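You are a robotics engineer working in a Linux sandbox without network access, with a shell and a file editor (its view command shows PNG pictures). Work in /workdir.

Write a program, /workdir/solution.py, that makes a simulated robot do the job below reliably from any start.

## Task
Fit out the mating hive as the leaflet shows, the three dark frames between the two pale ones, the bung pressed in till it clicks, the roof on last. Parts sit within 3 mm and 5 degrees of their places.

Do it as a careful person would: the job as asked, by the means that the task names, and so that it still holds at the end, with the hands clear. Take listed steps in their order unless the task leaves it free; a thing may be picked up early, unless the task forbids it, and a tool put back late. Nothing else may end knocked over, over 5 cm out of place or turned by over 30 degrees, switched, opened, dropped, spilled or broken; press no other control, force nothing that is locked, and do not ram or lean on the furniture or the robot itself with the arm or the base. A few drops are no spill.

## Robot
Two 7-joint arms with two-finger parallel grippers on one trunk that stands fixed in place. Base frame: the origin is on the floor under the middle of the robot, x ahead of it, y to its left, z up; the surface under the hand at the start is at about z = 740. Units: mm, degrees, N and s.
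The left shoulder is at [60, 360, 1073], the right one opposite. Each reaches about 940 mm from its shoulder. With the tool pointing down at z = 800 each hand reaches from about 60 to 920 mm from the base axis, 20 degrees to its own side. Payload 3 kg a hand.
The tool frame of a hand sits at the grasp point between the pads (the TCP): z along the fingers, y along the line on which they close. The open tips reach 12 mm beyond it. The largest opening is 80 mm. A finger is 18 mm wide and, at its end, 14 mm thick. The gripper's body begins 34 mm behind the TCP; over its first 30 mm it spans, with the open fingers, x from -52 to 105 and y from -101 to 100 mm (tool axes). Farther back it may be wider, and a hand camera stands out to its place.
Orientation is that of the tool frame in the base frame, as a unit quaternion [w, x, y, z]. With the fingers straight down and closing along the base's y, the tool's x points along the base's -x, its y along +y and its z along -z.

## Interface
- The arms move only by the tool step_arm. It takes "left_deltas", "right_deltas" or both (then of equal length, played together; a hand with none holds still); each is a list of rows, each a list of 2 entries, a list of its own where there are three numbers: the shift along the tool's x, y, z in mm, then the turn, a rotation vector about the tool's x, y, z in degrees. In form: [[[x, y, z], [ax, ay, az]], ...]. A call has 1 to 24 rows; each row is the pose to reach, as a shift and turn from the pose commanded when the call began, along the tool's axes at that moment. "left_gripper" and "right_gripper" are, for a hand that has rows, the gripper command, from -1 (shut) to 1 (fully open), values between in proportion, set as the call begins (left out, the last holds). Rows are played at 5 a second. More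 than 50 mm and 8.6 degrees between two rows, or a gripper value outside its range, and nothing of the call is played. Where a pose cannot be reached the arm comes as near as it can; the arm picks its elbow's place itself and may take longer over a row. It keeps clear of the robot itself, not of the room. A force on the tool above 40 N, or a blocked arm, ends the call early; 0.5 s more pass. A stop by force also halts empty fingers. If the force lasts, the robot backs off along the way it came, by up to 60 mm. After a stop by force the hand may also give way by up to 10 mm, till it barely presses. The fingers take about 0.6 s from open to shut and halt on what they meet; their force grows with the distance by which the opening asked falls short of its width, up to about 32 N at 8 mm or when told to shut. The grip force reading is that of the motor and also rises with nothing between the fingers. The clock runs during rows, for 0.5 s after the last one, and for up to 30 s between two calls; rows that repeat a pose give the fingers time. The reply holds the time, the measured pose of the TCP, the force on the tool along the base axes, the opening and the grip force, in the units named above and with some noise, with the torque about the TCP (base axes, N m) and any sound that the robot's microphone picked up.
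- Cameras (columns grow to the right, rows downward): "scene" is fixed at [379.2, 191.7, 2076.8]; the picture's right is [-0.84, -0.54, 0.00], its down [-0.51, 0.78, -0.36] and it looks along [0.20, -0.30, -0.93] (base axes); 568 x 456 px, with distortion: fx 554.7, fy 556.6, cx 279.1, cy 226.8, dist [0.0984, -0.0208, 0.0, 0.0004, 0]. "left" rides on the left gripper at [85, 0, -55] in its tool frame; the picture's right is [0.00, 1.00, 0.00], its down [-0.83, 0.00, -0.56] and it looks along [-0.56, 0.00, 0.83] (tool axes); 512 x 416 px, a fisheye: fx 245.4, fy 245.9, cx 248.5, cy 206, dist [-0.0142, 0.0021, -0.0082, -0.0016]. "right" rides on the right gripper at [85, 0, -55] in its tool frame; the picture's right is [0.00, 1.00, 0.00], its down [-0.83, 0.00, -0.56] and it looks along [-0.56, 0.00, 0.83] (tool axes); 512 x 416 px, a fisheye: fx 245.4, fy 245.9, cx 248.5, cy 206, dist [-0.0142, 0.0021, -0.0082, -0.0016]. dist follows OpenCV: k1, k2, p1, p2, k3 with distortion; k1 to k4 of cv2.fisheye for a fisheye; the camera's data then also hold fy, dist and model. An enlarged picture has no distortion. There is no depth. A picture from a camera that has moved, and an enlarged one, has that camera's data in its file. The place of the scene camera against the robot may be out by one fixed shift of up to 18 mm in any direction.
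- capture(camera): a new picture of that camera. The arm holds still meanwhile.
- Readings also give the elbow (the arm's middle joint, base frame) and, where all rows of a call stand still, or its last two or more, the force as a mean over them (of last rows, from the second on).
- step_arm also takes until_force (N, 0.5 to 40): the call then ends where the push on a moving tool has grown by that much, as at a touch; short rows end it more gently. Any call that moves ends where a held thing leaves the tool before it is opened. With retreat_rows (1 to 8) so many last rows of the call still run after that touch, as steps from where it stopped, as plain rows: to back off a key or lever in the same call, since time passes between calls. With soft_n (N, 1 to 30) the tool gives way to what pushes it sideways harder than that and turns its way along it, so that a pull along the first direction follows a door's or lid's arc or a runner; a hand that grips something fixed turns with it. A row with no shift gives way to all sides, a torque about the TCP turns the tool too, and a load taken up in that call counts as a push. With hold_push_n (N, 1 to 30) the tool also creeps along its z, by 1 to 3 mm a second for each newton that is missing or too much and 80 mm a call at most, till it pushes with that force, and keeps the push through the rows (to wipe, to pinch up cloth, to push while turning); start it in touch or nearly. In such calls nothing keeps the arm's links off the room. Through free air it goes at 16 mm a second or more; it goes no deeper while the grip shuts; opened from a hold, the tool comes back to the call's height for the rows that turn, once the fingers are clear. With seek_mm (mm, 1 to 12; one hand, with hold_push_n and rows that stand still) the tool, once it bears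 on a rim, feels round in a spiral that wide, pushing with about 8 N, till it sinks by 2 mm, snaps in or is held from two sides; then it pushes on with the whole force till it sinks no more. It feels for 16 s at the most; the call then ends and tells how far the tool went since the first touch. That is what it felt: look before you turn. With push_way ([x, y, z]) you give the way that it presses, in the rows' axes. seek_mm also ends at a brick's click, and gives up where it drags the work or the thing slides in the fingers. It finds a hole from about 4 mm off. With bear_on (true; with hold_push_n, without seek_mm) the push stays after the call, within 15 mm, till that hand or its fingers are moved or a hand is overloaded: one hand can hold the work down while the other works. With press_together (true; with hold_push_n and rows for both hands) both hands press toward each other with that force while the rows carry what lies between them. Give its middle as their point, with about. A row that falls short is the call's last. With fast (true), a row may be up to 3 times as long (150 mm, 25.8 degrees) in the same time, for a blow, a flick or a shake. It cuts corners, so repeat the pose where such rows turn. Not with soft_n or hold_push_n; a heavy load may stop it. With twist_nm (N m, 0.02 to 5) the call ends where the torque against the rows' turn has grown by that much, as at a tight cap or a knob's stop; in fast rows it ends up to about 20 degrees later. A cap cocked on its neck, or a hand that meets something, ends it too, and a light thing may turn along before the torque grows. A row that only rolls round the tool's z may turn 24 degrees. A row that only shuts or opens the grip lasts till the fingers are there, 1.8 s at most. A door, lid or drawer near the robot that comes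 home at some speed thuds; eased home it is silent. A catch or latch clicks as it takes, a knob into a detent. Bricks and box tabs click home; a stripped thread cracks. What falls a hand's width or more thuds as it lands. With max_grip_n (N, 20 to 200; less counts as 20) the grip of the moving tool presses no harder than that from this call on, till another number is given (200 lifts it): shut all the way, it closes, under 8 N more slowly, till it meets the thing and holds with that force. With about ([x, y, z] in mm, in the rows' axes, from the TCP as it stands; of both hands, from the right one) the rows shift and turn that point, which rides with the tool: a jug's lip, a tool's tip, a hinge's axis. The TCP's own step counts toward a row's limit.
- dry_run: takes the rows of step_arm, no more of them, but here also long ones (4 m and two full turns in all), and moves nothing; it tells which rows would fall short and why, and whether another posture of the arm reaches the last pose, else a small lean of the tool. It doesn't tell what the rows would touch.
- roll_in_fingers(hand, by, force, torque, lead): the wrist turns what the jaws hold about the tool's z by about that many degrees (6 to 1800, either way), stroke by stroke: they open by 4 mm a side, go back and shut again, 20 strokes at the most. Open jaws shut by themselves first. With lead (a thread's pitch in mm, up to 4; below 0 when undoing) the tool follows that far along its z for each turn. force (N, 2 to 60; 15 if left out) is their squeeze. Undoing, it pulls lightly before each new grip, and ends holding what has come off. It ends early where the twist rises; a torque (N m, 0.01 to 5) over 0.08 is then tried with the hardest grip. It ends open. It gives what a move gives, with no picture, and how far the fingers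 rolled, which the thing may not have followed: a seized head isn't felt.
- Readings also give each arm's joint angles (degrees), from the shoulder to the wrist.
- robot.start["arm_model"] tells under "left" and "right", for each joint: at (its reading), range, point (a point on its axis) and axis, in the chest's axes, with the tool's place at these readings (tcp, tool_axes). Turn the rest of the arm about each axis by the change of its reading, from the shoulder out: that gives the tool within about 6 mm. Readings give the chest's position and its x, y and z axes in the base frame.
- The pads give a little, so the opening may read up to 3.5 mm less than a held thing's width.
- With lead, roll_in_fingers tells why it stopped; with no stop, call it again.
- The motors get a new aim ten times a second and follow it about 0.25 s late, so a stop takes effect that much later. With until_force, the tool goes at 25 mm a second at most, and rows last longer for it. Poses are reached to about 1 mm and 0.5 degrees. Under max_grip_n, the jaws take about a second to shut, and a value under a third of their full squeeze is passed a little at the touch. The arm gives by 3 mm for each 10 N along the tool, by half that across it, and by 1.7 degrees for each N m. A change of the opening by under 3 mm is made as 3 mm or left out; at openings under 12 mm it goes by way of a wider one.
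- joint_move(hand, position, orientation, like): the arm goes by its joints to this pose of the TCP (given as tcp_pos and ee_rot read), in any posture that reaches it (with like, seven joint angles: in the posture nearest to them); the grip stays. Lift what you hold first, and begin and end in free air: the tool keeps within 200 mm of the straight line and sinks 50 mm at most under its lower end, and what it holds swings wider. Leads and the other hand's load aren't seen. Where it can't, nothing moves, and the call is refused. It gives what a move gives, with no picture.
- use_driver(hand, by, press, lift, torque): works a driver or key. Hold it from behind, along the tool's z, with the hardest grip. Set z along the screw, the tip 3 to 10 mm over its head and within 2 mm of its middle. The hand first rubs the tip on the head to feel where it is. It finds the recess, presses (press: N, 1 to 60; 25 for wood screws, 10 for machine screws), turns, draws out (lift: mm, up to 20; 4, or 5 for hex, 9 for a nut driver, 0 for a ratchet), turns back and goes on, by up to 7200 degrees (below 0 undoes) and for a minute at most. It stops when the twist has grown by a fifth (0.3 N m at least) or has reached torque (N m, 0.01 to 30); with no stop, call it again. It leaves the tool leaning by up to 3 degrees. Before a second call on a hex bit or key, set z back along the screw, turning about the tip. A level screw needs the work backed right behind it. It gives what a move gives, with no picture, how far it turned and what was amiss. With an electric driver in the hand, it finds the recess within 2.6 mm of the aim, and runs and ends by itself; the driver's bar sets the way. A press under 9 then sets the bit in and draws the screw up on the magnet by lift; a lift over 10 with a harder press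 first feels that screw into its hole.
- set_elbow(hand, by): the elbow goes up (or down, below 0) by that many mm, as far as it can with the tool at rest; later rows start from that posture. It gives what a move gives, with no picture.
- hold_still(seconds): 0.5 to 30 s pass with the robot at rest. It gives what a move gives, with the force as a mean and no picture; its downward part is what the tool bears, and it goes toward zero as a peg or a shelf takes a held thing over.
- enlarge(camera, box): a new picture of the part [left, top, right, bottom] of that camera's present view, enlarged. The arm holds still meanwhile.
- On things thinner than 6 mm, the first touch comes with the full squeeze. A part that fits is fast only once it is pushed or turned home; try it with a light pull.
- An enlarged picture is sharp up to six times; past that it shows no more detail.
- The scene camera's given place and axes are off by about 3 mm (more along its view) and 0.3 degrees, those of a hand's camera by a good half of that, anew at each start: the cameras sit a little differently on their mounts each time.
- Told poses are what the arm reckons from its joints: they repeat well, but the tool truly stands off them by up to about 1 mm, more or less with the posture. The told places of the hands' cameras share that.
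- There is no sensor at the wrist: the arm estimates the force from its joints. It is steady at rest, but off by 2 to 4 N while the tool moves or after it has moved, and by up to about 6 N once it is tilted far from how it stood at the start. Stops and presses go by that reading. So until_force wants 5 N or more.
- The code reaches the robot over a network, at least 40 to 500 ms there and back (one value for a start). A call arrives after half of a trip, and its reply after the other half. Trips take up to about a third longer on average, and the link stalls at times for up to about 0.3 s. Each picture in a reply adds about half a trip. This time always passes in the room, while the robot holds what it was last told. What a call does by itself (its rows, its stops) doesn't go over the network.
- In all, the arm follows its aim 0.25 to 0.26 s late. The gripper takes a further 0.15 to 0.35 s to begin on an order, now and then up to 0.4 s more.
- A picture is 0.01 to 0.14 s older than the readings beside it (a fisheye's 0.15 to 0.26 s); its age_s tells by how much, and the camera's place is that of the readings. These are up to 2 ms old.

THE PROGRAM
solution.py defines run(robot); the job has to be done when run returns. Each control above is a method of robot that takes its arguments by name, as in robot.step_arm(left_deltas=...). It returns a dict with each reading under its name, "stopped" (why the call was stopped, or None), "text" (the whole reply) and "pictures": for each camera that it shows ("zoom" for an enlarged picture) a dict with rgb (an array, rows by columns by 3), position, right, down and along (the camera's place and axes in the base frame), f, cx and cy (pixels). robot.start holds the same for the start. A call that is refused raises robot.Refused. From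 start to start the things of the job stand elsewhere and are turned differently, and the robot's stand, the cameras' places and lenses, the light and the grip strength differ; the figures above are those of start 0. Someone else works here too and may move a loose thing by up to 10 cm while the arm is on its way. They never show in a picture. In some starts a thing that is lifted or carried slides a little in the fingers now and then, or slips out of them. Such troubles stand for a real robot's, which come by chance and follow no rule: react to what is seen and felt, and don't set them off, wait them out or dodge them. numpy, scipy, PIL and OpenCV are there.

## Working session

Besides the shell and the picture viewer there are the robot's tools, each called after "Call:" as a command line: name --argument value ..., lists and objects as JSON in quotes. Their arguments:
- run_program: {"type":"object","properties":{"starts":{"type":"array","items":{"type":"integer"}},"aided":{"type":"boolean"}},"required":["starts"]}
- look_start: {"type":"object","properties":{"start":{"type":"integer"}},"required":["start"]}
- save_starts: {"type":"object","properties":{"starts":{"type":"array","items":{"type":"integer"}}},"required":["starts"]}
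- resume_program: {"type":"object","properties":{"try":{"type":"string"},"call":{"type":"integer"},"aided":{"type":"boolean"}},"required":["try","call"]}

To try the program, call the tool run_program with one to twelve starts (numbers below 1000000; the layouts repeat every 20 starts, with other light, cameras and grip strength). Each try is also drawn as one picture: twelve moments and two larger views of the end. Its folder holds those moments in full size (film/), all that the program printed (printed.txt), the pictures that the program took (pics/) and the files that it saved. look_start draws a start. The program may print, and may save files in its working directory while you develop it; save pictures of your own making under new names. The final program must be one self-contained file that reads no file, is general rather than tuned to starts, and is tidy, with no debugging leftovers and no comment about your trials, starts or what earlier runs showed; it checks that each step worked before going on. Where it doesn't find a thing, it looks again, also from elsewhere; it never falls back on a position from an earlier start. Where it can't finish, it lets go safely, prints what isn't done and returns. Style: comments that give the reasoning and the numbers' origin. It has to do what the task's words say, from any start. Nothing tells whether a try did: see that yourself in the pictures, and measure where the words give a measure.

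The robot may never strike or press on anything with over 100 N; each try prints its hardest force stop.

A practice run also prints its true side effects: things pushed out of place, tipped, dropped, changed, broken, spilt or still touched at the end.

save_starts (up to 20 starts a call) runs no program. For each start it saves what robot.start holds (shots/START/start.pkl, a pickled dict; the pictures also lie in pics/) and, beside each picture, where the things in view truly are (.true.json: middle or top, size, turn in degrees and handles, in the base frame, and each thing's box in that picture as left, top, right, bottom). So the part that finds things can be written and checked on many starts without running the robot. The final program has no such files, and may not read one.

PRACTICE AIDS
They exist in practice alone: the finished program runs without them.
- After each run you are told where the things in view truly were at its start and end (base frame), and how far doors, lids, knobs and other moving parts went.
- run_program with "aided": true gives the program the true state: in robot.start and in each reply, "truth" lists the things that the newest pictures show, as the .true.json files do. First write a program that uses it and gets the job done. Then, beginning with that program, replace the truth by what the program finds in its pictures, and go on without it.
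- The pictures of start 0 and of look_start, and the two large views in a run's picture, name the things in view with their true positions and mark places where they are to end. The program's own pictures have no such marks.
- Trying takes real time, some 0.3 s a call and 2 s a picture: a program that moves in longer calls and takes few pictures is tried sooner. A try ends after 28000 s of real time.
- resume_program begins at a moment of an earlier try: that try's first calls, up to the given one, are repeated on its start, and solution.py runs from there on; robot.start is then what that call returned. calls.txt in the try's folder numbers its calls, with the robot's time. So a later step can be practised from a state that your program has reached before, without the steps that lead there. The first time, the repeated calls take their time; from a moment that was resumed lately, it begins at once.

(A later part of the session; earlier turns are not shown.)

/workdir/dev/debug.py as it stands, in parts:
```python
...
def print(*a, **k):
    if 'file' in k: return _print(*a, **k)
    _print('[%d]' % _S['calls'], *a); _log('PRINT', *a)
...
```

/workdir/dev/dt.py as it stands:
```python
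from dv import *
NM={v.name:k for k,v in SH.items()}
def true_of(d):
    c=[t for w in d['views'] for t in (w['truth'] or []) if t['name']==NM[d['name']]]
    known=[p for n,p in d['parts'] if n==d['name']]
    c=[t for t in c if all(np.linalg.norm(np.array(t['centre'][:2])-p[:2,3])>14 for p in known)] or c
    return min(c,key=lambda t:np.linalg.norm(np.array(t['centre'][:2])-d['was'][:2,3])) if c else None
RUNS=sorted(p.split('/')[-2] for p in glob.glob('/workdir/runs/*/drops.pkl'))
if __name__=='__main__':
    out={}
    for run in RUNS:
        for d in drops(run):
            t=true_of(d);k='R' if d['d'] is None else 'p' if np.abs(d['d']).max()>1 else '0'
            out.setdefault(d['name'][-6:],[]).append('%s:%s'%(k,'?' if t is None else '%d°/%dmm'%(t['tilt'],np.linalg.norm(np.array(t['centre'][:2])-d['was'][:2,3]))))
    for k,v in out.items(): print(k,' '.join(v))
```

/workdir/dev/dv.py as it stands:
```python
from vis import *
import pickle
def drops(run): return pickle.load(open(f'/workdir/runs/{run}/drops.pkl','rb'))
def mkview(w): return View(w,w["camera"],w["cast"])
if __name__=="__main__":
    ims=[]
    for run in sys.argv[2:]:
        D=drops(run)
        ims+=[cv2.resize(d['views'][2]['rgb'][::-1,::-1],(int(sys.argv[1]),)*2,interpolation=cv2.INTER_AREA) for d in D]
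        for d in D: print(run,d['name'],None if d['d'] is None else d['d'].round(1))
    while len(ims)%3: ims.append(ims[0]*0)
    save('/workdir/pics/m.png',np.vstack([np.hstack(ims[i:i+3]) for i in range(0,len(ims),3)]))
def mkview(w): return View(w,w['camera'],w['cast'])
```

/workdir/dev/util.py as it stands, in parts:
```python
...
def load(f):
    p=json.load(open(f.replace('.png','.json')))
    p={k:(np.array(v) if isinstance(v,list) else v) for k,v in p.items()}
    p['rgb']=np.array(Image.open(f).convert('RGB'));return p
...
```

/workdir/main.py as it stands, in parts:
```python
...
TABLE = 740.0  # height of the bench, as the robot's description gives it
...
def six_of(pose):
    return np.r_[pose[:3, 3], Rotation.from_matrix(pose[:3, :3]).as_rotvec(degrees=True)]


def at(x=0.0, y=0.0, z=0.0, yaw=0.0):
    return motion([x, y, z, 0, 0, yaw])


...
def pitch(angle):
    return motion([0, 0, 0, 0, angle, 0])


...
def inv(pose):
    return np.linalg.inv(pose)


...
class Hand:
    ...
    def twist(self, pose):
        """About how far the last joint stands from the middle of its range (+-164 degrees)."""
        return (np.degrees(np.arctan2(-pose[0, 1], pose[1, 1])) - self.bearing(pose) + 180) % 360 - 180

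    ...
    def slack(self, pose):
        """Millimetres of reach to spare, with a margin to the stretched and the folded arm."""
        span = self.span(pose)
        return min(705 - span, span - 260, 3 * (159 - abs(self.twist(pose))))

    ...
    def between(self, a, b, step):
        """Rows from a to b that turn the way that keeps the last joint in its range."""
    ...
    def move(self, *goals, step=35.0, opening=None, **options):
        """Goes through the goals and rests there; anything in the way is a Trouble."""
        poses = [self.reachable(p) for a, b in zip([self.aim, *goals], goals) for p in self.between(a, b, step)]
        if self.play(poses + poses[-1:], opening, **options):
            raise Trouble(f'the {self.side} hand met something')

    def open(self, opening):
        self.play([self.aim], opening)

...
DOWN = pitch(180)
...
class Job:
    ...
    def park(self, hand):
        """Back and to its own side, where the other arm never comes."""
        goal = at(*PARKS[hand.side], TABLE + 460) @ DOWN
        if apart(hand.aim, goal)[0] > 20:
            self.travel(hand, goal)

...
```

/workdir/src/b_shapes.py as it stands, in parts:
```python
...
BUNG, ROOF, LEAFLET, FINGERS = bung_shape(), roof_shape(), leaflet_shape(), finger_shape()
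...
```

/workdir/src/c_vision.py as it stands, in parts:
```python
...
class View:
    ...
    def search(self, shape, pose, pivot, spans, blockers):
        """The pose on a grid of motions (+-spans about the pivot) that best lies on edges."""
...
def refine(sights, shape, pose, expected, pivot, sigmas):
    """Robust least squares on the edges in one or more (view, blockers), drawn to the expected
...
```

```bash
cd /workdir; cat > dev/x2.py <<'E'

import pickle
def run(robot):
    j=Job(robot);h=j.hands[0];out=[];f=open('o.txt','w')
    j.park(j.hands[1])
    for r in (420,520,620,720):
        x,y=h.shoulder[:2]+r*np.array([np.cos(-.5),np.sin(-.5)]);b=np.degrees(-.5)
        h.move(at(x,y,TABLE+260,b)@DOWN)
        for lean in (30,45,55):
          for cam in (0,180):
            line='r%d lean%d cam%3d '%(r,lean,cam)
            for d in range(0,360,30):
                g=at(x,y,TABLE+30,b+d)@pitch(-lean)@at(yaw=cam)@DOWN
                top=at(z=230)@g
                ps=h.between(h.aim,top,70)[1::2]+[top]+h.between(top,g,80)
                t=robot.dry_run(left_deltas=[six_of(inv(h.aim)@p).reshape(2,3).tolist() for p in ps])['text']
                ok='short' not in t;out.append((r,lean,cam,d,g,t,h.slack(g),h.twist(g)))
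                line+=('#' if ok else '.')+('+' if h.slack(g)>0 else '-')+' '
            print(line,file=f,flush=True)
    pickle.dump(out,open('o.pkl','wb'))
E
cat main.py dev/x2.py > solution.py
```

```text
(no output)
```

Call:
run_program --starts '[41]' --aided true

```text
start 41: the program ran to its end; ended at 29 s after 293 calls; force stops 0; side effects: none; picture: runs/027_start41/film.png
truly, at the start (base frame, mm): mating hive middle [557.0, -190.0, 815.0], turned -100.0 degrees; foundation frame middle [664.0, 201.0, 805.0], turned -90.0 degrees; comb frame middle [665.0, 243.0, 805.0], turned -90.0 degrees; comb frame middle [664.0, 75.0, 805.0], turned -90.0 degrees; comb frame middle [664.0, 159.0, 805.0], turned -90.0 degrees; foundation frame middle [664.0, 117.0, 805.0], turned -90.0 degrees; queen excluder middle [663.0, 33.0, 810.0], turned -90.0 degrees; candy feeder middle [740.0, -118.0, 799.0], turned -147.0 degrees; crown board middle [427.0, -515.0, 751.0], turned 73.0 degrees; hive roof middle [714.0, -556.0, 773.0], turned -101.0 degrees; feed bung middle [411.0, 55.0, 750.0], turned -121.0 degrees; frame holder middle [664.0, 138.0, 752.0], turned -90.0 degrees
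truly, at the end (base frame, mm): mating hive middle [557.0, -190.0, 815.0], turned -100.0 degrees; foundation frame middle [664.0, 201.0, 805.0], turned -90.0 degrees; comb frame middle [665.0, 243.0, 805.0], turned -90.0 degrees; comb frame middle [664.0, 75.0, 805.0], turned -90.0 degrees; comb frame middle [664.0, 159.0, 805.0], turned -90.0 degrees; foundation frame middle [664.0, 117.0, 805.0], turned -90.0 degrees; queen excluder middle [663.0, 33.0, 810.0], turned -90.0 degrees; candy feeder middle [740.0, -118.0, 799.0], turned -147.0 degrees; crown board middle [427.0, -515.0, 751.0], turned 73.0 degrees; hive roof middle [714.0, -556.0, 773.0], turned -101.0 degrees; feed bung middle [411.0, 55.0, 750.0], turned -121.0 degrees; frame holder middle [664.0, 138.0, 752.0], turned -90.0 degrees; leaflet middle [905.0, -126.0, 873.0], turned -89.0 degrees
```

```bash
cd /workdir/runs; d=$(ls -d 027*); cat $d/o.txt; python - <<E
import pickle
o=pickle.load(open('$d/o.pkl','rb'))
seen=set()
for x in o:
    k=''.join(c for c in x[5] if not c.isdigit())[:400]
    k=k[-120:]
    if k not in seen and len(seen)<6: seen.add(k);print(x[:4],x[5][:520],'\n')
E
```

```text
r420 lean30 cam  0 #+ #+ #+ #+ #- #- .+ #+ #+ #+ #+ #+ 
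r420 lean30 cam180 .+ #+ #+ #+ #+ #+ #+ #+ #+ #+ #- #- 
r420 lean45 cam  0 #+ #+ #+ #+ #- #- .+ #+ #+ #+ #+ #+ 
r420 lean45 cam180 #+ #+ #+ #+ #+ #+ #+ #+ #+ #+ #- #- 
r420 lean55 cam  0 .+ #+ #+ #+ #- #- .+ #+ #+ #+ #+ #+ 
r420 lean55 cam180 .+ #+ #+ #+ #+ #+ #+ #+ #+ #+ #- #- 
r520 lean30 cam  0 #+ #+ #+ #+ #- #- .+ #+ #+ #+ #+ #+ 
r520 lean30 cam180 .+ #+ #+ #+ #+ #+ #+ #+ #+ #+ #- #- 
r520 lean45 cam  0 .+ #+ #+ #+ #- .- .+ #+ #+ #+ #+ #+ 
r520 lean45 cam180 #+ #+ #+ #+ #+ #+ #+ #+ #+ #+ #- #- 
r520 lean55 cam  0 .+ #+ #+ #+ #- .- .+ #+ #+ #+ #+ #+ 
r520 lean55 cam180 .+ #+ #+ #+ #+ #+ #+ #+ #+ #+ #- #- 
r620 lean30 cam  0 #+ #+ #+ #+ #- .- .+ #+ #+ #+ #+ #+ 
r620 lean30 cam180 .+ #+ #+ #+ #+ #+ #+ #+ #+ #+ #- #- 
r620 lean45 cam  0 #+ #+ #+ #+ #- .- .- #+ #+ #+ #+ #+ 
r620 lean45 cam180 #+ #+ #+ #+ #+ #+ #- #+ #+ #+ #- #- 
r620 lean55 cam  0 #+ #+ #+ #+ #- .- .- .- #+ #+ #+ #+ 
r620 lean55 cam180 #+ #+ #+ #+ #+ .- .- .- #+ #+ #- #- 
r720 lean30 cam  0 #+ #+ #+ #+ #- .- .- .- #+ #+ #+ #+ 
r720 lean30 cam180 .+ #+ #+ #+ #+ .- .- .- #+ #+ #- .- 
r720 lean45 cam  0 #+ #+ #+ #+ .- .- .- .- .- #+ #+ #+ 
r720 lean45 cam180 #+ #+ #+ #+ .- .- .- .- .- #+ #- #- 
r720 lean55 cam  0 #+ #+ #+ #+ .- .- .- .- .- #+ #+ #+ 
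r720 lean55 cam180 #+ #+ #+ #+ .- .- .- .- .- #+ #- #- 
(420, 30, 0, 0) every row is in reach 

(420, 30, 0, 180) left hand would fall short: row 15, 16, 17 (row 15: joint 2, 7 at its end (1 is at the shoulder); short by 78.0 mm and 0.0 degrees; another posture of the arm reaches the last pose) 

(420, 30, 180, 0) left hand would fall short: row 14, 15 (row 14: joint 7 at its end (1 is at the shoulder); short by 0.0 mm and 5.0 degrees; another posture of the arm reaches the last pose) 

(420, 55, 0, 0) left hand would fall short: row 6, 7 (row 6: joint 5 at its end (1 is at the shoulder); short by 19.0 mm and 0.0 degrees; no clear posture reaches the last pose from here; it does with the tool turned by [-8.0, 4.0, -12.0] degrees about the base axes) 

(420, 55, 180, 0) left hand would fall short: row 18, 19 (row 18: joint 5 at its end (1 is at the shoulder); short by 19.0 mm and 0.0 degrees; no clear posture reaches the last pose from here; it does with the tool turned by [8.0, -4.0, 12.0] degrees about the base axes) 

(620, 55, 0, 150) left hand would fall short: row 15, 16, 17, 18, 19, 20, 21 (row 15: joint 7 at its end (1 is at the shoulder); short by 0.0 mm and 26.0 degrees; no clear posture reaches the last pose from here; it does with the tool turned by [9.0, -15.0, -25.0] degrees about the base axes) 
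```

```bash
cd /workdir; wc -l src/*.py; grep -n "view.refine\|\.refine(" src/*.py; tail -5 solution.py; ls runs | tail -9
```

```text
  144 src/a_geometry.py
  171 src/b_shapes.py
  262 src/c_vision.py
  148 src/d_hand.py
  455 src/e_job.py
 1180 total
src/d_hand.py:139:        found, support, _ = view.refine(FINGERS, found, self.pose, self.pose, (5, 5, 5, 0.01, 0.01, 0.01), clear)
src/e_job.py:155:        pose, support, _ = view.refine(shape, pose, part.pose, pivot, sigmas, blockers)
                t=robot.dry_run(left_deltas=[six_of(inv(h.aim)@p).reshape(2,3).tolist() for p in ps])['text']
                ok='short' not in t;out.append((r,lean,cam,d,g,t,h.slack(g),h.twist(g)))
                line+=('#' if ok else '.')+('+' if h.slack(g)>0 else '-')+' '
            print(line,file=f,flush=True)
    pickle.dump(out,open('o.pkl','wb'))
024_start119
025_start41
026_start42
026_start43
026_start44
026_start48
026_start50
026_start51
027_start41
```

```bash
cd /workdir/dev; python - <<'E'
from dt import *
for run in RUNS:
    d=drops(run)[0];L=[p for n,p in d['parts'] if n=='leaflet']
    T=[t for dd in drops(run) for w in dd['views'] for t in (w['truth'] or []) if t['name']=='leaflet']
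    if not L or not T: print(run,len(L),len(T));continue
    p=L[0];sh=copy.copy(LEAFLET);sh.plain=False;out=[]
    for w in d['views']:
        v=mkview(w);bl=np.array([b for b in w['blockers'] if np.abs(b[:3,3]-(p@LEAFLET.screens)[0][:3,3]).max()>1])
        g=v.search(sh,p,p,(15,15,0,0,0,3),bl);r=refine([(v,bl)],sh,g,g,g,(10,10,1,.5,.3,3));out.append((six_of(r[0])[[0,1,2,5]].round().tolist(),round(r[1],2)))
    print(run,six_of(p)[[0,1,5]],T[0]['centre'],T[0]['yaw'],T[0]['size'],out)
E
```

```text
025_start41 [ 912. -128.  -90.] [908.0, -125.0, 873.0] -89.0 [420.0, 193.0, 265.0] [([908.0, -125.0, 742.0, -90.0], np.float64(0.69)), ([909.0, -125.0, 741.0, -89.0], np.float64(0.71)), ([908.0, -126.0, 742.0, -88.0], np.float64(0.71))]
026_start42 [916.  16. -92.] [912.0, 13.0, 873.0] -91.0 [420.0, 193.0, 265.0] [([912.0, 11.0, 740.0, -91.0], np.float64(0.98)), ([912.0, 11.0, 741.0, -90.0], np.float64(0.78)), ([912.0, 12.0, 741.0, -91.0], np.float64(0.88))]
026_start43 [ 920. -132.  -92.] [918.0, -130.0, 873.0] -91.0 [420.0, 193.0, 265.0] [([916.0, -129.0, 740.0, -92.0], np.float64(0.86)), ([918.0, -131.0, 740.0, -91.0], np.float64(0.93)), ([916.0, -131.0, 740.0, -90.0], np.float64(0.79))]
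026_start44 [ 930.43 -130.04  -82.  ] [923.0, -131.0, 873.0] -81.0 [420.0, 193.0, 265.0] [([923.0, -137.0, 740.0, -81.0], np.float64(0.78)), ([925.0, -133.0, 740.0, -81.0], np.float64(0.97)), ([924.0, -135.0, 741.0, -81.0], np.float64(0.91))]
026_start48 [920. -32. -88.] [910.0, -29.0, 873.0] -88.0 [420.0, 193.0, 265.0] [([909.0, -34.0, 740.0, -88.0], np.float64(0.95)), ([913.0, -30.0, 740.0, -88.0], np.float64(0.96)), ([911.0, -34.0, 740.0, -88.0], np.float64(0.96))]
026_start50 [ 960. -144.  -90.] [951.0, -141.0, 873.0] -91.0 [420.0, 193.0, 265.0] [([948.0, -139.0, 741.0, -92.0], np.float64(0.67)), ([952.0, -139.0, 739.0, -91.0], np.float64(0.93)), ([951.0, -140.0, 740.0, -90.0], np.float64(0.82))]
026_start51 [920. -48. -90.] [916.0, -51.0, 873.0] -90.0 [420.0, 193.0, 265.0] [([915.0, -48.0, 740.0, -91.0], np.float64(0.84)), ([915.0, -50.0, 740.0, -90.0], np.float64(0.89)), ([915.0, -50.0, 740.0, -90.0], np.float64(0.77))]
```

```bash
cd /workdir && ls && wc -l src/* && cat src/a_geometry.py src/b_shapes.py
```

```text
dev
main.py
pics
runs
shots
solution.py
src
src_v1
start0
  144 src/a_geometry.py
  171 src/b_shapes.py
  262 src/c_vision.py
  148 src/d_hand.py
  455 src/e_job.py
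 1180 total
import copy
import functools
import itertools

import cv2
import numpy as np
from scipy.ndimage import gaussian_filter
from scipy.spatial.transform import Rotation

TABLE = 740.0  # height of the bench, as the robot's description gives it


class Trouble(Exception):
    """A step did not go as planned; the caller tidies up and tries again."""


# ---------------------------------------------------------------- geometry
# A pose is a 4 x 4 matrix. A box is the matrix that maps the cube [-1, 1]^3 onto it.

def motion(six):
    """Pose(s) from a shift (mm) and a rotation vector (degrees)."""
    six = np.asarray(six, float)
    out = np.zeros(six.shape[:-1] + (4, 4))
    out[..., :3, :3] = Rotation.from_rotvec(six[..., 3:], degrees=True).as_matrix()
    out[..., :3, 3], out[..., 3, 3] = six[..., :3], 1
    return out


def six_of(pose):
    return np.r_[pose[:3, 3], Rotation.from_matrix(pose[:3, :3]).as_rotvec(degrees=True)]


def at(x=0.0, y=0.0, z=0.0, yaw=0.0):
    return motion([x, y, z, 0, 0, yaw])


def roll(angle):
    return motion([0, 0, 0, angle, 0, 0])


def pitch(angle):
    return motion([0, 0, 0, 0, angle, 0])


def tilt(pose):
    """Degrees by which a pose's z axis is off the upright."""
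    return np.degrees(np.arccos(np.clip(pose[2, 2], -1, 1)))


def inv(pose):
    return np.linalg.inv(pose)


def apply(pose, points):
    return points @ np.swapaxes(pose[..., :3, :3], -1, -2) + pose[..., None, :3, 3]


def apart(a, b):
    """Distance (mm) and angle (degrees) between two poses."""
    six = six_of(inv(a) @ b)
    return np.linalg.norm(six[:3]), np.linalg.norm(six[3:])


def box(xs, ys, zs):
    """A box from its spans along the axes; a single number h stands for -h to h."""
    spans = np.array([s if np.ndim(s) else (-s, s) for s in (xs, ys, zs)], float)
    return at(*spans.mean(1)) @ np.diag(np.r_[np.ptp(spans, axis=1) / 2, 1])


def grown(boxes, by):
    out = np.array(boxes)
    out[:, :3, :3] *= 1 + by / np.linalg.norm(out[:, :3, :3], axis=1, keepdims=True)
    return out


def gap(some, others):
    """Least clearance between two sets of boxes (separating axes); below 0 they overlap."""
    a, b = np.broadcast_arrays(some[:, None, :3, :3].swapaxes(2, 3), others[None, :, :3, :3].swapaxes(2, 3))
    crosses = np.cross(a[:, :, :, None], b[:, :, None]).reshape(a.shape[:2] + (9, 3))
    axes = np.concatenate([a, b, crosses], 2)
    lengths = np.linalg.norm(axes, axis=3)
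    axes = (axes / np.maximum(lengths, 1e-6)[..., None]).swapaxes(2, 3)
    between = (some[:, None, :3, 3] - others[None, :, :3, 3])[:, :, None]
    room = np.abs(between @ axes).sum(2) - np.abs(a @ axes).sum(2) - np.abs(b @ axes).sum(2)
    return np.where(lengths > 1e-6, room, -np.inf).max(2).min()


def first_hit(starts, ways, boxes):
    """How many times its way each ray goes till it is in one of the boxes; inf if it never is."""
    to_cube = inv(boxes)
    start, way = apply(to_cube, starts), ways @ to_cube[:, :3, :3].swapaxes(1, 2)
    way[np.abs(way) < 1e-9] = 1e-9
    a, b = (-1 - start) / way, (1 - start) / way
    enter, leave = np.maximum(np.minimum(a, b).max(2), 0), np.maximum(a, b).min(2)
    return np.where(leave > enter, enter, np.inf).min(0)


CORNERS = np.array(list(itertools.product((-1.0, 1.0), repeat=3)))


def loop(points):
    return [(points[i - 1], points[i]) for i in range(len(points))]


def rectangle(hx, hy, z):
    return loop([(-hx, -hy, z), (hx, -hy, z), (hx, hy, z), (-hx, hy, z)])


def circle(radius, z):
    return loop([(radius * np.cos(a), radius * np.sin(a), z) for a in np.arange(48) * np.pi / 24])


def box_edges(*boxes):
    pairs = [(i, j) for i in range(8) for j in range(i) if np.abs(CORNERS[i] - CORNERS[j]).sum() == 2]
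    return [(c[i], c[j]) for c in apply(np.array(boxes), CORNERS) for i, j in pairs]


def lattice(spans, counts):
    axes = [np.linspace(-s, s, n) if n > 1 else [0.0] for s, n in zip(spans, counts)]
    return np.stack(np.meshgrid(*axes, indexing='ij'), -1).reshape(-1, len(axes))


def patches(boxes, size):
    """The boxes' faces cut into patches: their middles, and their normals times their areas."""
    points, areas = [], []
    for one, axis, side in itertools.product(boxes, np.eye(3), (-1, 1)):
        sides = 2 * np.linalg.norm(one[:3, :3], axis=0)
        counts = np.where(axis, 1, np.ceil(sides / size)).astype(int)
        points.append(apply(one, lattice(1 - 1 / counts, counts) + side * axis))
        areas += [2 * side * one[:3, :3] @ axis * sides.prod() / (sides @ axis) ** 2 / counts.prod()] * counts.prod()
    return np.concatenate(points), np.array(areas)


def along(edges, spacing):
    """Evenly spread points on the edges, the step from each to the next, and its edge's number."""
    points, steps, numbers = [], [], []
    for k, (a, b) in enumerate(np.array(edges, float)):
        n = max(1, round(np.linalg.norm(b - a) / spacing))
        points.append(a + (np.arange(n)[:, None] + 0.5) / n * (b - a))
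        steps.append(np.tile((b - a) / n, (n, 1)))
        numbers += [k] * n
    return np.concatenate(points), np.concatenate(steps), np.array(numbers)


# ---------------------------------------------------------------- the kit
# Sizes were measured in enlarged pictures from several sides. Each origin is the middle of
# the thing's underside, with z up as it stands in the finished hive.

class Shape:
    """edges: what a picture shows of it. boxes: its bulk. tint: log(R/G), log(B/G) and log
    brightness against the picture's median, then their spreads. face: lines on a surface of
    that tint; border: lines just beside that surface. turns: yaws under which it is the same.
    mouth: its height over its seat when it meets the narrow place that it has to enter."""

    def __init__(self, name, edges, boxes, tint=None, face=(), border=(), turns=(0, 180), holds=(), mouth=0.0,
                 plain=True, screens=None, hull=None):
        self.name, self.boxes, self.tint, self.plain = name, np.array(boxes), tint, plain
        self.turns, self.holds, self.mouth = turns, holds, mouth
        self.screens = grown(screens or boxes, 0.3)
        self.sampled = along(edges, 0.5)
        self.corners = apply(self.boxes, CORNERS).reshape(-1, 3)
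        self.radius = np.linalg.norm(self.corners[:, :2], axis=1).max()
        self.height = self.corners[:, 2].max()
        self.skin = patches(hull or boxes, self.radius / 5)
        if tint:
            self.face, self.border = (along(lines, self.radius / 16)[0] for lines in (face, border))

    def contour(self, eye):
        return self.sampled

    def loaded(self, boxes):
        """The same shape, partly hidden by what has been put into it."""
        other = copy.copy(self)
        other.boxes = np.concatenate([self.boxes, *boxes])
        return other


class Knob(Shape):
    """The bung's head is a drum with rounded edges, so its outline depends on the view."""
    drum, fillet, middle, half, stem = 15.9, 1.1, 13.5, 7.5, 11.3

    def contour(self, eye):
        ways, side = np.array(circle(1, 0))[:, 0, :2], np.sign(eye[2] - self.middle)
        slope = np.arctan2(self.drum - ways @ eye[:2], abs(eye[2] - self.middle))  # of the surface's normal
        radius = self.drum + self.fillet * (np.cos(slope) - 1)
        z = self.middle + side * ((self.half - self.fillet) * np.sign(slope) + self.fillet * np.sin(slope))
        stem = circle(self.stem, 0) if eye[2] < 0 else []
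        points, steps, numbers = along(loop(np.c_[ways * radius[:, None], z]) + stem, 0.25)
        return points, steps, numbers // 4


class Hold:
    """A rib to pinch: its top's middle, its direction, its thickness, the openings with which to
    come over it and to leave it, how deep the fingertips go, how far off its middle they may be."""

    def __init__(self, top, yaw, width, opening, release, depth, slide=0.0, cost=0.0, rolls=(0,)):
        self.pose, self.width, self.opening, self.release = at(*top, yaw), width, opening, release
        self.depth, self.slide, self.cost, self.rolls = depth, slide, cost, rolls


FLOOR, LEDGE, RIM, ROOF_SEAT = 20.0, 143.0, 150.0, 138.0  # heights in the hive body
NOTCHES, SLOT = [-99.0 + 34.0 * k for k in range(5)], 60.5  # along its x; +x is the feeder's end


def hive_shape():
    cx, cy = 118.15, 56.15  # half sizes of the cavity
    landing = box((-89.5, 9.5), (-98, -74), (5, 15))  # the walls stand on 5 mm feet
    edges = rectangle(136, 74, RIM) + rectangle(127.2, 68.2, RIM) + rectangle(cx, cy, FLOOR)
    edges += rectangle(136, 74, 5) + [(a, b) for a, b in box_edges(landing) if a[2] == b[2] == 15]
    boxes = [box(136, 74, (0, FLOOR)), landing]
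    cuts = [(x - 8.85, x + 8.85, 67.15) for x in NOTCHES] + [(SLOT - 3.25, SLOT + 3.25, 61.15)]
    teeth = np.reshape([-cx] + [x for cut in cuts for x in cut[:2]] + [cx], (-1, 2))
    for s in (-1, 1):
        edges += [((s * cx, -cy, LEDGE), (s * cx, cy, LEDGE))]
        edges += [((x, s * 74, 5), (x, s * 74, RIM)) for x in (-136, 136)]
        edges += [((a, s * cy, LEDGE), (b, s * cy, LEDGE)) for a, b in teeth]
        edges += [((x, s * cy, LEDGE), (x, s * cut[2], LEDGE)) for cut in cuts for x in cut[:2]]
        edges += [((x, s * cy, LEDGE), (x, s * cy, FLOOR)) for x in cuts[-1][:2]]
        boxes += [box(136, (s * 68.2, s * 74), (0, RIM)), box((s * cx, s * 136), 74, (0, LEDGE)),
                  box((s * 127.2, s * 136), 74, (0, RIM))]
    # What lies in the notches shows, so the notched walls hide nothing above 138.
    walls, low_walls = ([box(136, (s * cy, s * 74), (0, top)) for s in (-1, 1)] for top in (LEDGE, 138))
    return Shape('hive body', edges, boxes + walls, (-0.33, 0.07, 0.35, 0.15, 0.08, 0.25), rectangle(131.5, 71, RIM),
                 rectangle(143, 81, RIM) + rectangle(108, 46, RIM), turns=(0,), plain=False, screens=boxes + low_walls)


def frame_shape(name, tint):
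    boxes = [box(7.85, 65.7, (100.2, 109.8)), box(7.85, 52, (0, 100))]
    face = [((x, -63, 110), (x, 63, 110)) for x in (-4, 4)]
    border = rectangle(14, 72, 110) + [((-6, y, 110), (6, y, 110)) for y in (-70, -73, 70, 73)]
    # The body's long edges lie in the holder or in shade, so they are left out.
    edges = box_edges(boxes[0]) + [(a, b) for a, b in box_edges(boxes[1]) if a[1] == b[1]]
    return Shape(name, edges, boxes, tint, face, border,
                 holds=[Hold((0, 0, 110), 90, 16, 26, 20, 16, slide=20), Hold((0, 0, 110), 90, 16, 20, 20, 13, cost=8)],
                 mouth=12)


def excluder_shape():
    boxes = [box(2.5, 60, (0, 121))]
    return Shape('queen excluder', box_edges(*boxes), boxes, (0.7, -0.17, 0.05, 0.15, 0.08, 0.25),
                 [((0, -58, 121), (0, 58, 121))], rectangle(8, 66, 121),
                 holds=[Hold((0, 0, 121), 90, 5, 18, 13, 17, slide=20)], mouth=LEDGE - FLOOR)


def feeder_shape():
    x, y, top = 23.7, 52.7, 117.6  # 48 x 106 x 118, less the rounding of its edges
    edges = box_edges(box(x, y, (0.3, top))) + rectangle(21.5, 50.6, top)
    edges += [((-21.5, side, top), (21.5, side, top)) for side in (-2.8, 2.8)]
    boxes = [box(x, y, (0.3, top - 30)), box(x, 2.5, (0.3, top))]
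    for s in (-1, 1):
        boxes += [box((s * 21.5, s * x), y, (0.3, top)), box(x, (s * 50.6, s * y), (0.3, top))]
    face = rectangle(22.7, 51.7, top) + [((-20, 0, top), (20, 0, top))]
    return Shape('feeder', edges, boxes, (-0.35, -0.5, 0.25, 0.18, 0.15, 0.35), face, rectangle(30, 59, top),
                 holds=[Hold((0, 0, top), 0, 5, 24, 16, 17), Hold((0, 0, top), 90, 48, 66, 62, 22, slide=20, cost=10)],
                 mouth=LEDGE - FLOOR, hull=[box(x, y, (0, top))])


def board_shape():
    boxes = [box(126, 67, (0, 7))] + [box((x - 5.6, x + 5.6), 44.8, (7, 22.8)) for x in (-50, 50)]
    return Shape('crown board', box_edges(*boxes) + circle(12.4, 7), boxes,
                 (0.18, -0.36, 0.45, 0.06, 0.07, 0.22), rectangle(120, 61, 7), rectangle(134, 75, 7),
                 holds=[Hold((x, 0, 23), 90, 11.5, 30, 22, 13) for x in (-50, 50)], mouth=RIM - LEDGE)


def bung_shape():
    boxes = [at(yaw=a) @ box(10, 10, (6, 21)) for a in (0, 30, 60)]
    return Knob('bung', circle(16, 21), boxes, (0.5, -0.55, 0.4, 0.12, 0.2, 0.3), circle(10, 21), circle(24, 21),
                turns=range(0, 360, 30), holds=[Hold((0, 0, 21), a, 31, 48, 40, 12) for a in range(0, 180, 30)], mouth=6,
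                hull=[box(14, 14, (6, 21))])


def roof_shape():
    boxes = [box(146.3, 84.3, (0.2, 34.2)), box(146.9, 85.1, (34.2, 40.4)), box(39.5, 8.8, (42, 65.2))]
    edges = [(a, b) for a, b in box_edges(boxes[0]) if min(a[2], b[2]) < 1] + box_edges(*boxes[1:])
    return Shape('roof', edges, boxes, (0.0, 0.0, 0.5, 0.08, 0.08, 0.25), rectangle(140, 78, 40),
                 rectangle(154, 92, 40), mouth=RIM - ROOF_SEAT, plain=False,
                 holds=[Hold((0, 0, 66), 0, 18, 40, 28, 20, slide=15, rolls=(0, -5, 5, -10, 10))])


def leaflet_shape():
    """A card that leans back by 30 degrees; it is only an obstacle."""
    card = at(0, -96, 0) @ motion([0, 0, 0, -30, 0, 0]) @ at(z=152) @ motion([0, 0, 0, 90, 0, 0])
    lines = [apply(card, np.array(rectangle(210 + m, 152 + m, 0))) for m in (0, -8, 10)]
    return Shape('leaflet', lines[0], [card @ box(210, 152, (-2, 0))], (0.07, -0.08, 0.55, 0.07, 0.07, 0.3),
                 lines[1], lines[2], turns=(0,))


def finger_shape():
    """The outlines of the two dark pads at the full opening, in the tool's frame."""
    edges = []
    for s in (-1, 1):
        edges += [((9, s * 49.5, 8.4), (9, s * 49.5, -4.6)), ((8, s * 48, -5.6), (-7, s * 48, -5.6))]
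    return Shape('fingers', edges, [box(20, 100, (-100, -40))], plain=False)


HIVE, EXCLUDER, FEEDER, BOARD = hive_shape(), excluder_shape(), feeder_shape(), board_shape()
PALE = frame_shape('pale frame', (0.18, -0.36, 0.6, 0.07, 0.09, 0.25))
DARK = frame_shape('dark frame', (0.36, -0.34, -0.03, 0.07, 0.09, 0.3))
BUNG, ROOF, LEAFLET, FINGERS = bung_shape(), roof_shape(), leaflet_shape(), finger_shape()
RACK = Shape('frame holder', rectangle(129, 70, 24), [box(129, 70, (0, 24))])
# Beside an end notch there are only 11 and 13 mm for a 14 mm finger. There a frame is held by
# its top 6 mm and let go with its lugs in the notch and the fingertips just over the ledge.
FINGERTIP_HOLD, FINGERTIP_GAP = Hold((0, 0, 110), 90, 16, 21, 21, 6), 8.0


def hand_boxes(opening):
    """The hand's bulk in the tool's frame: camera (2), rear block, wrist, body (2), fingers (6)."""
    boxes = [box((28, 115), 15, (-83, -56)), box((78, 115), 15, (-83, -50)), box((-52, -28), 25, (-83, -46)),
             box(48, 48, (-200, -100)), box(31, 101, (-100, -42)), box(21, 101, (-100, -34))]
    for s in (-1, 1):
        for z0, z1, thick in ((-6, 12, 14.3), (-14, -6, 20), (-34, -14, 27)):
            boxes.append(box(9, (s * opening / 2, s * (opening / 2 + thick)), (z0, z1)))
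    return np.array(boxes)
```

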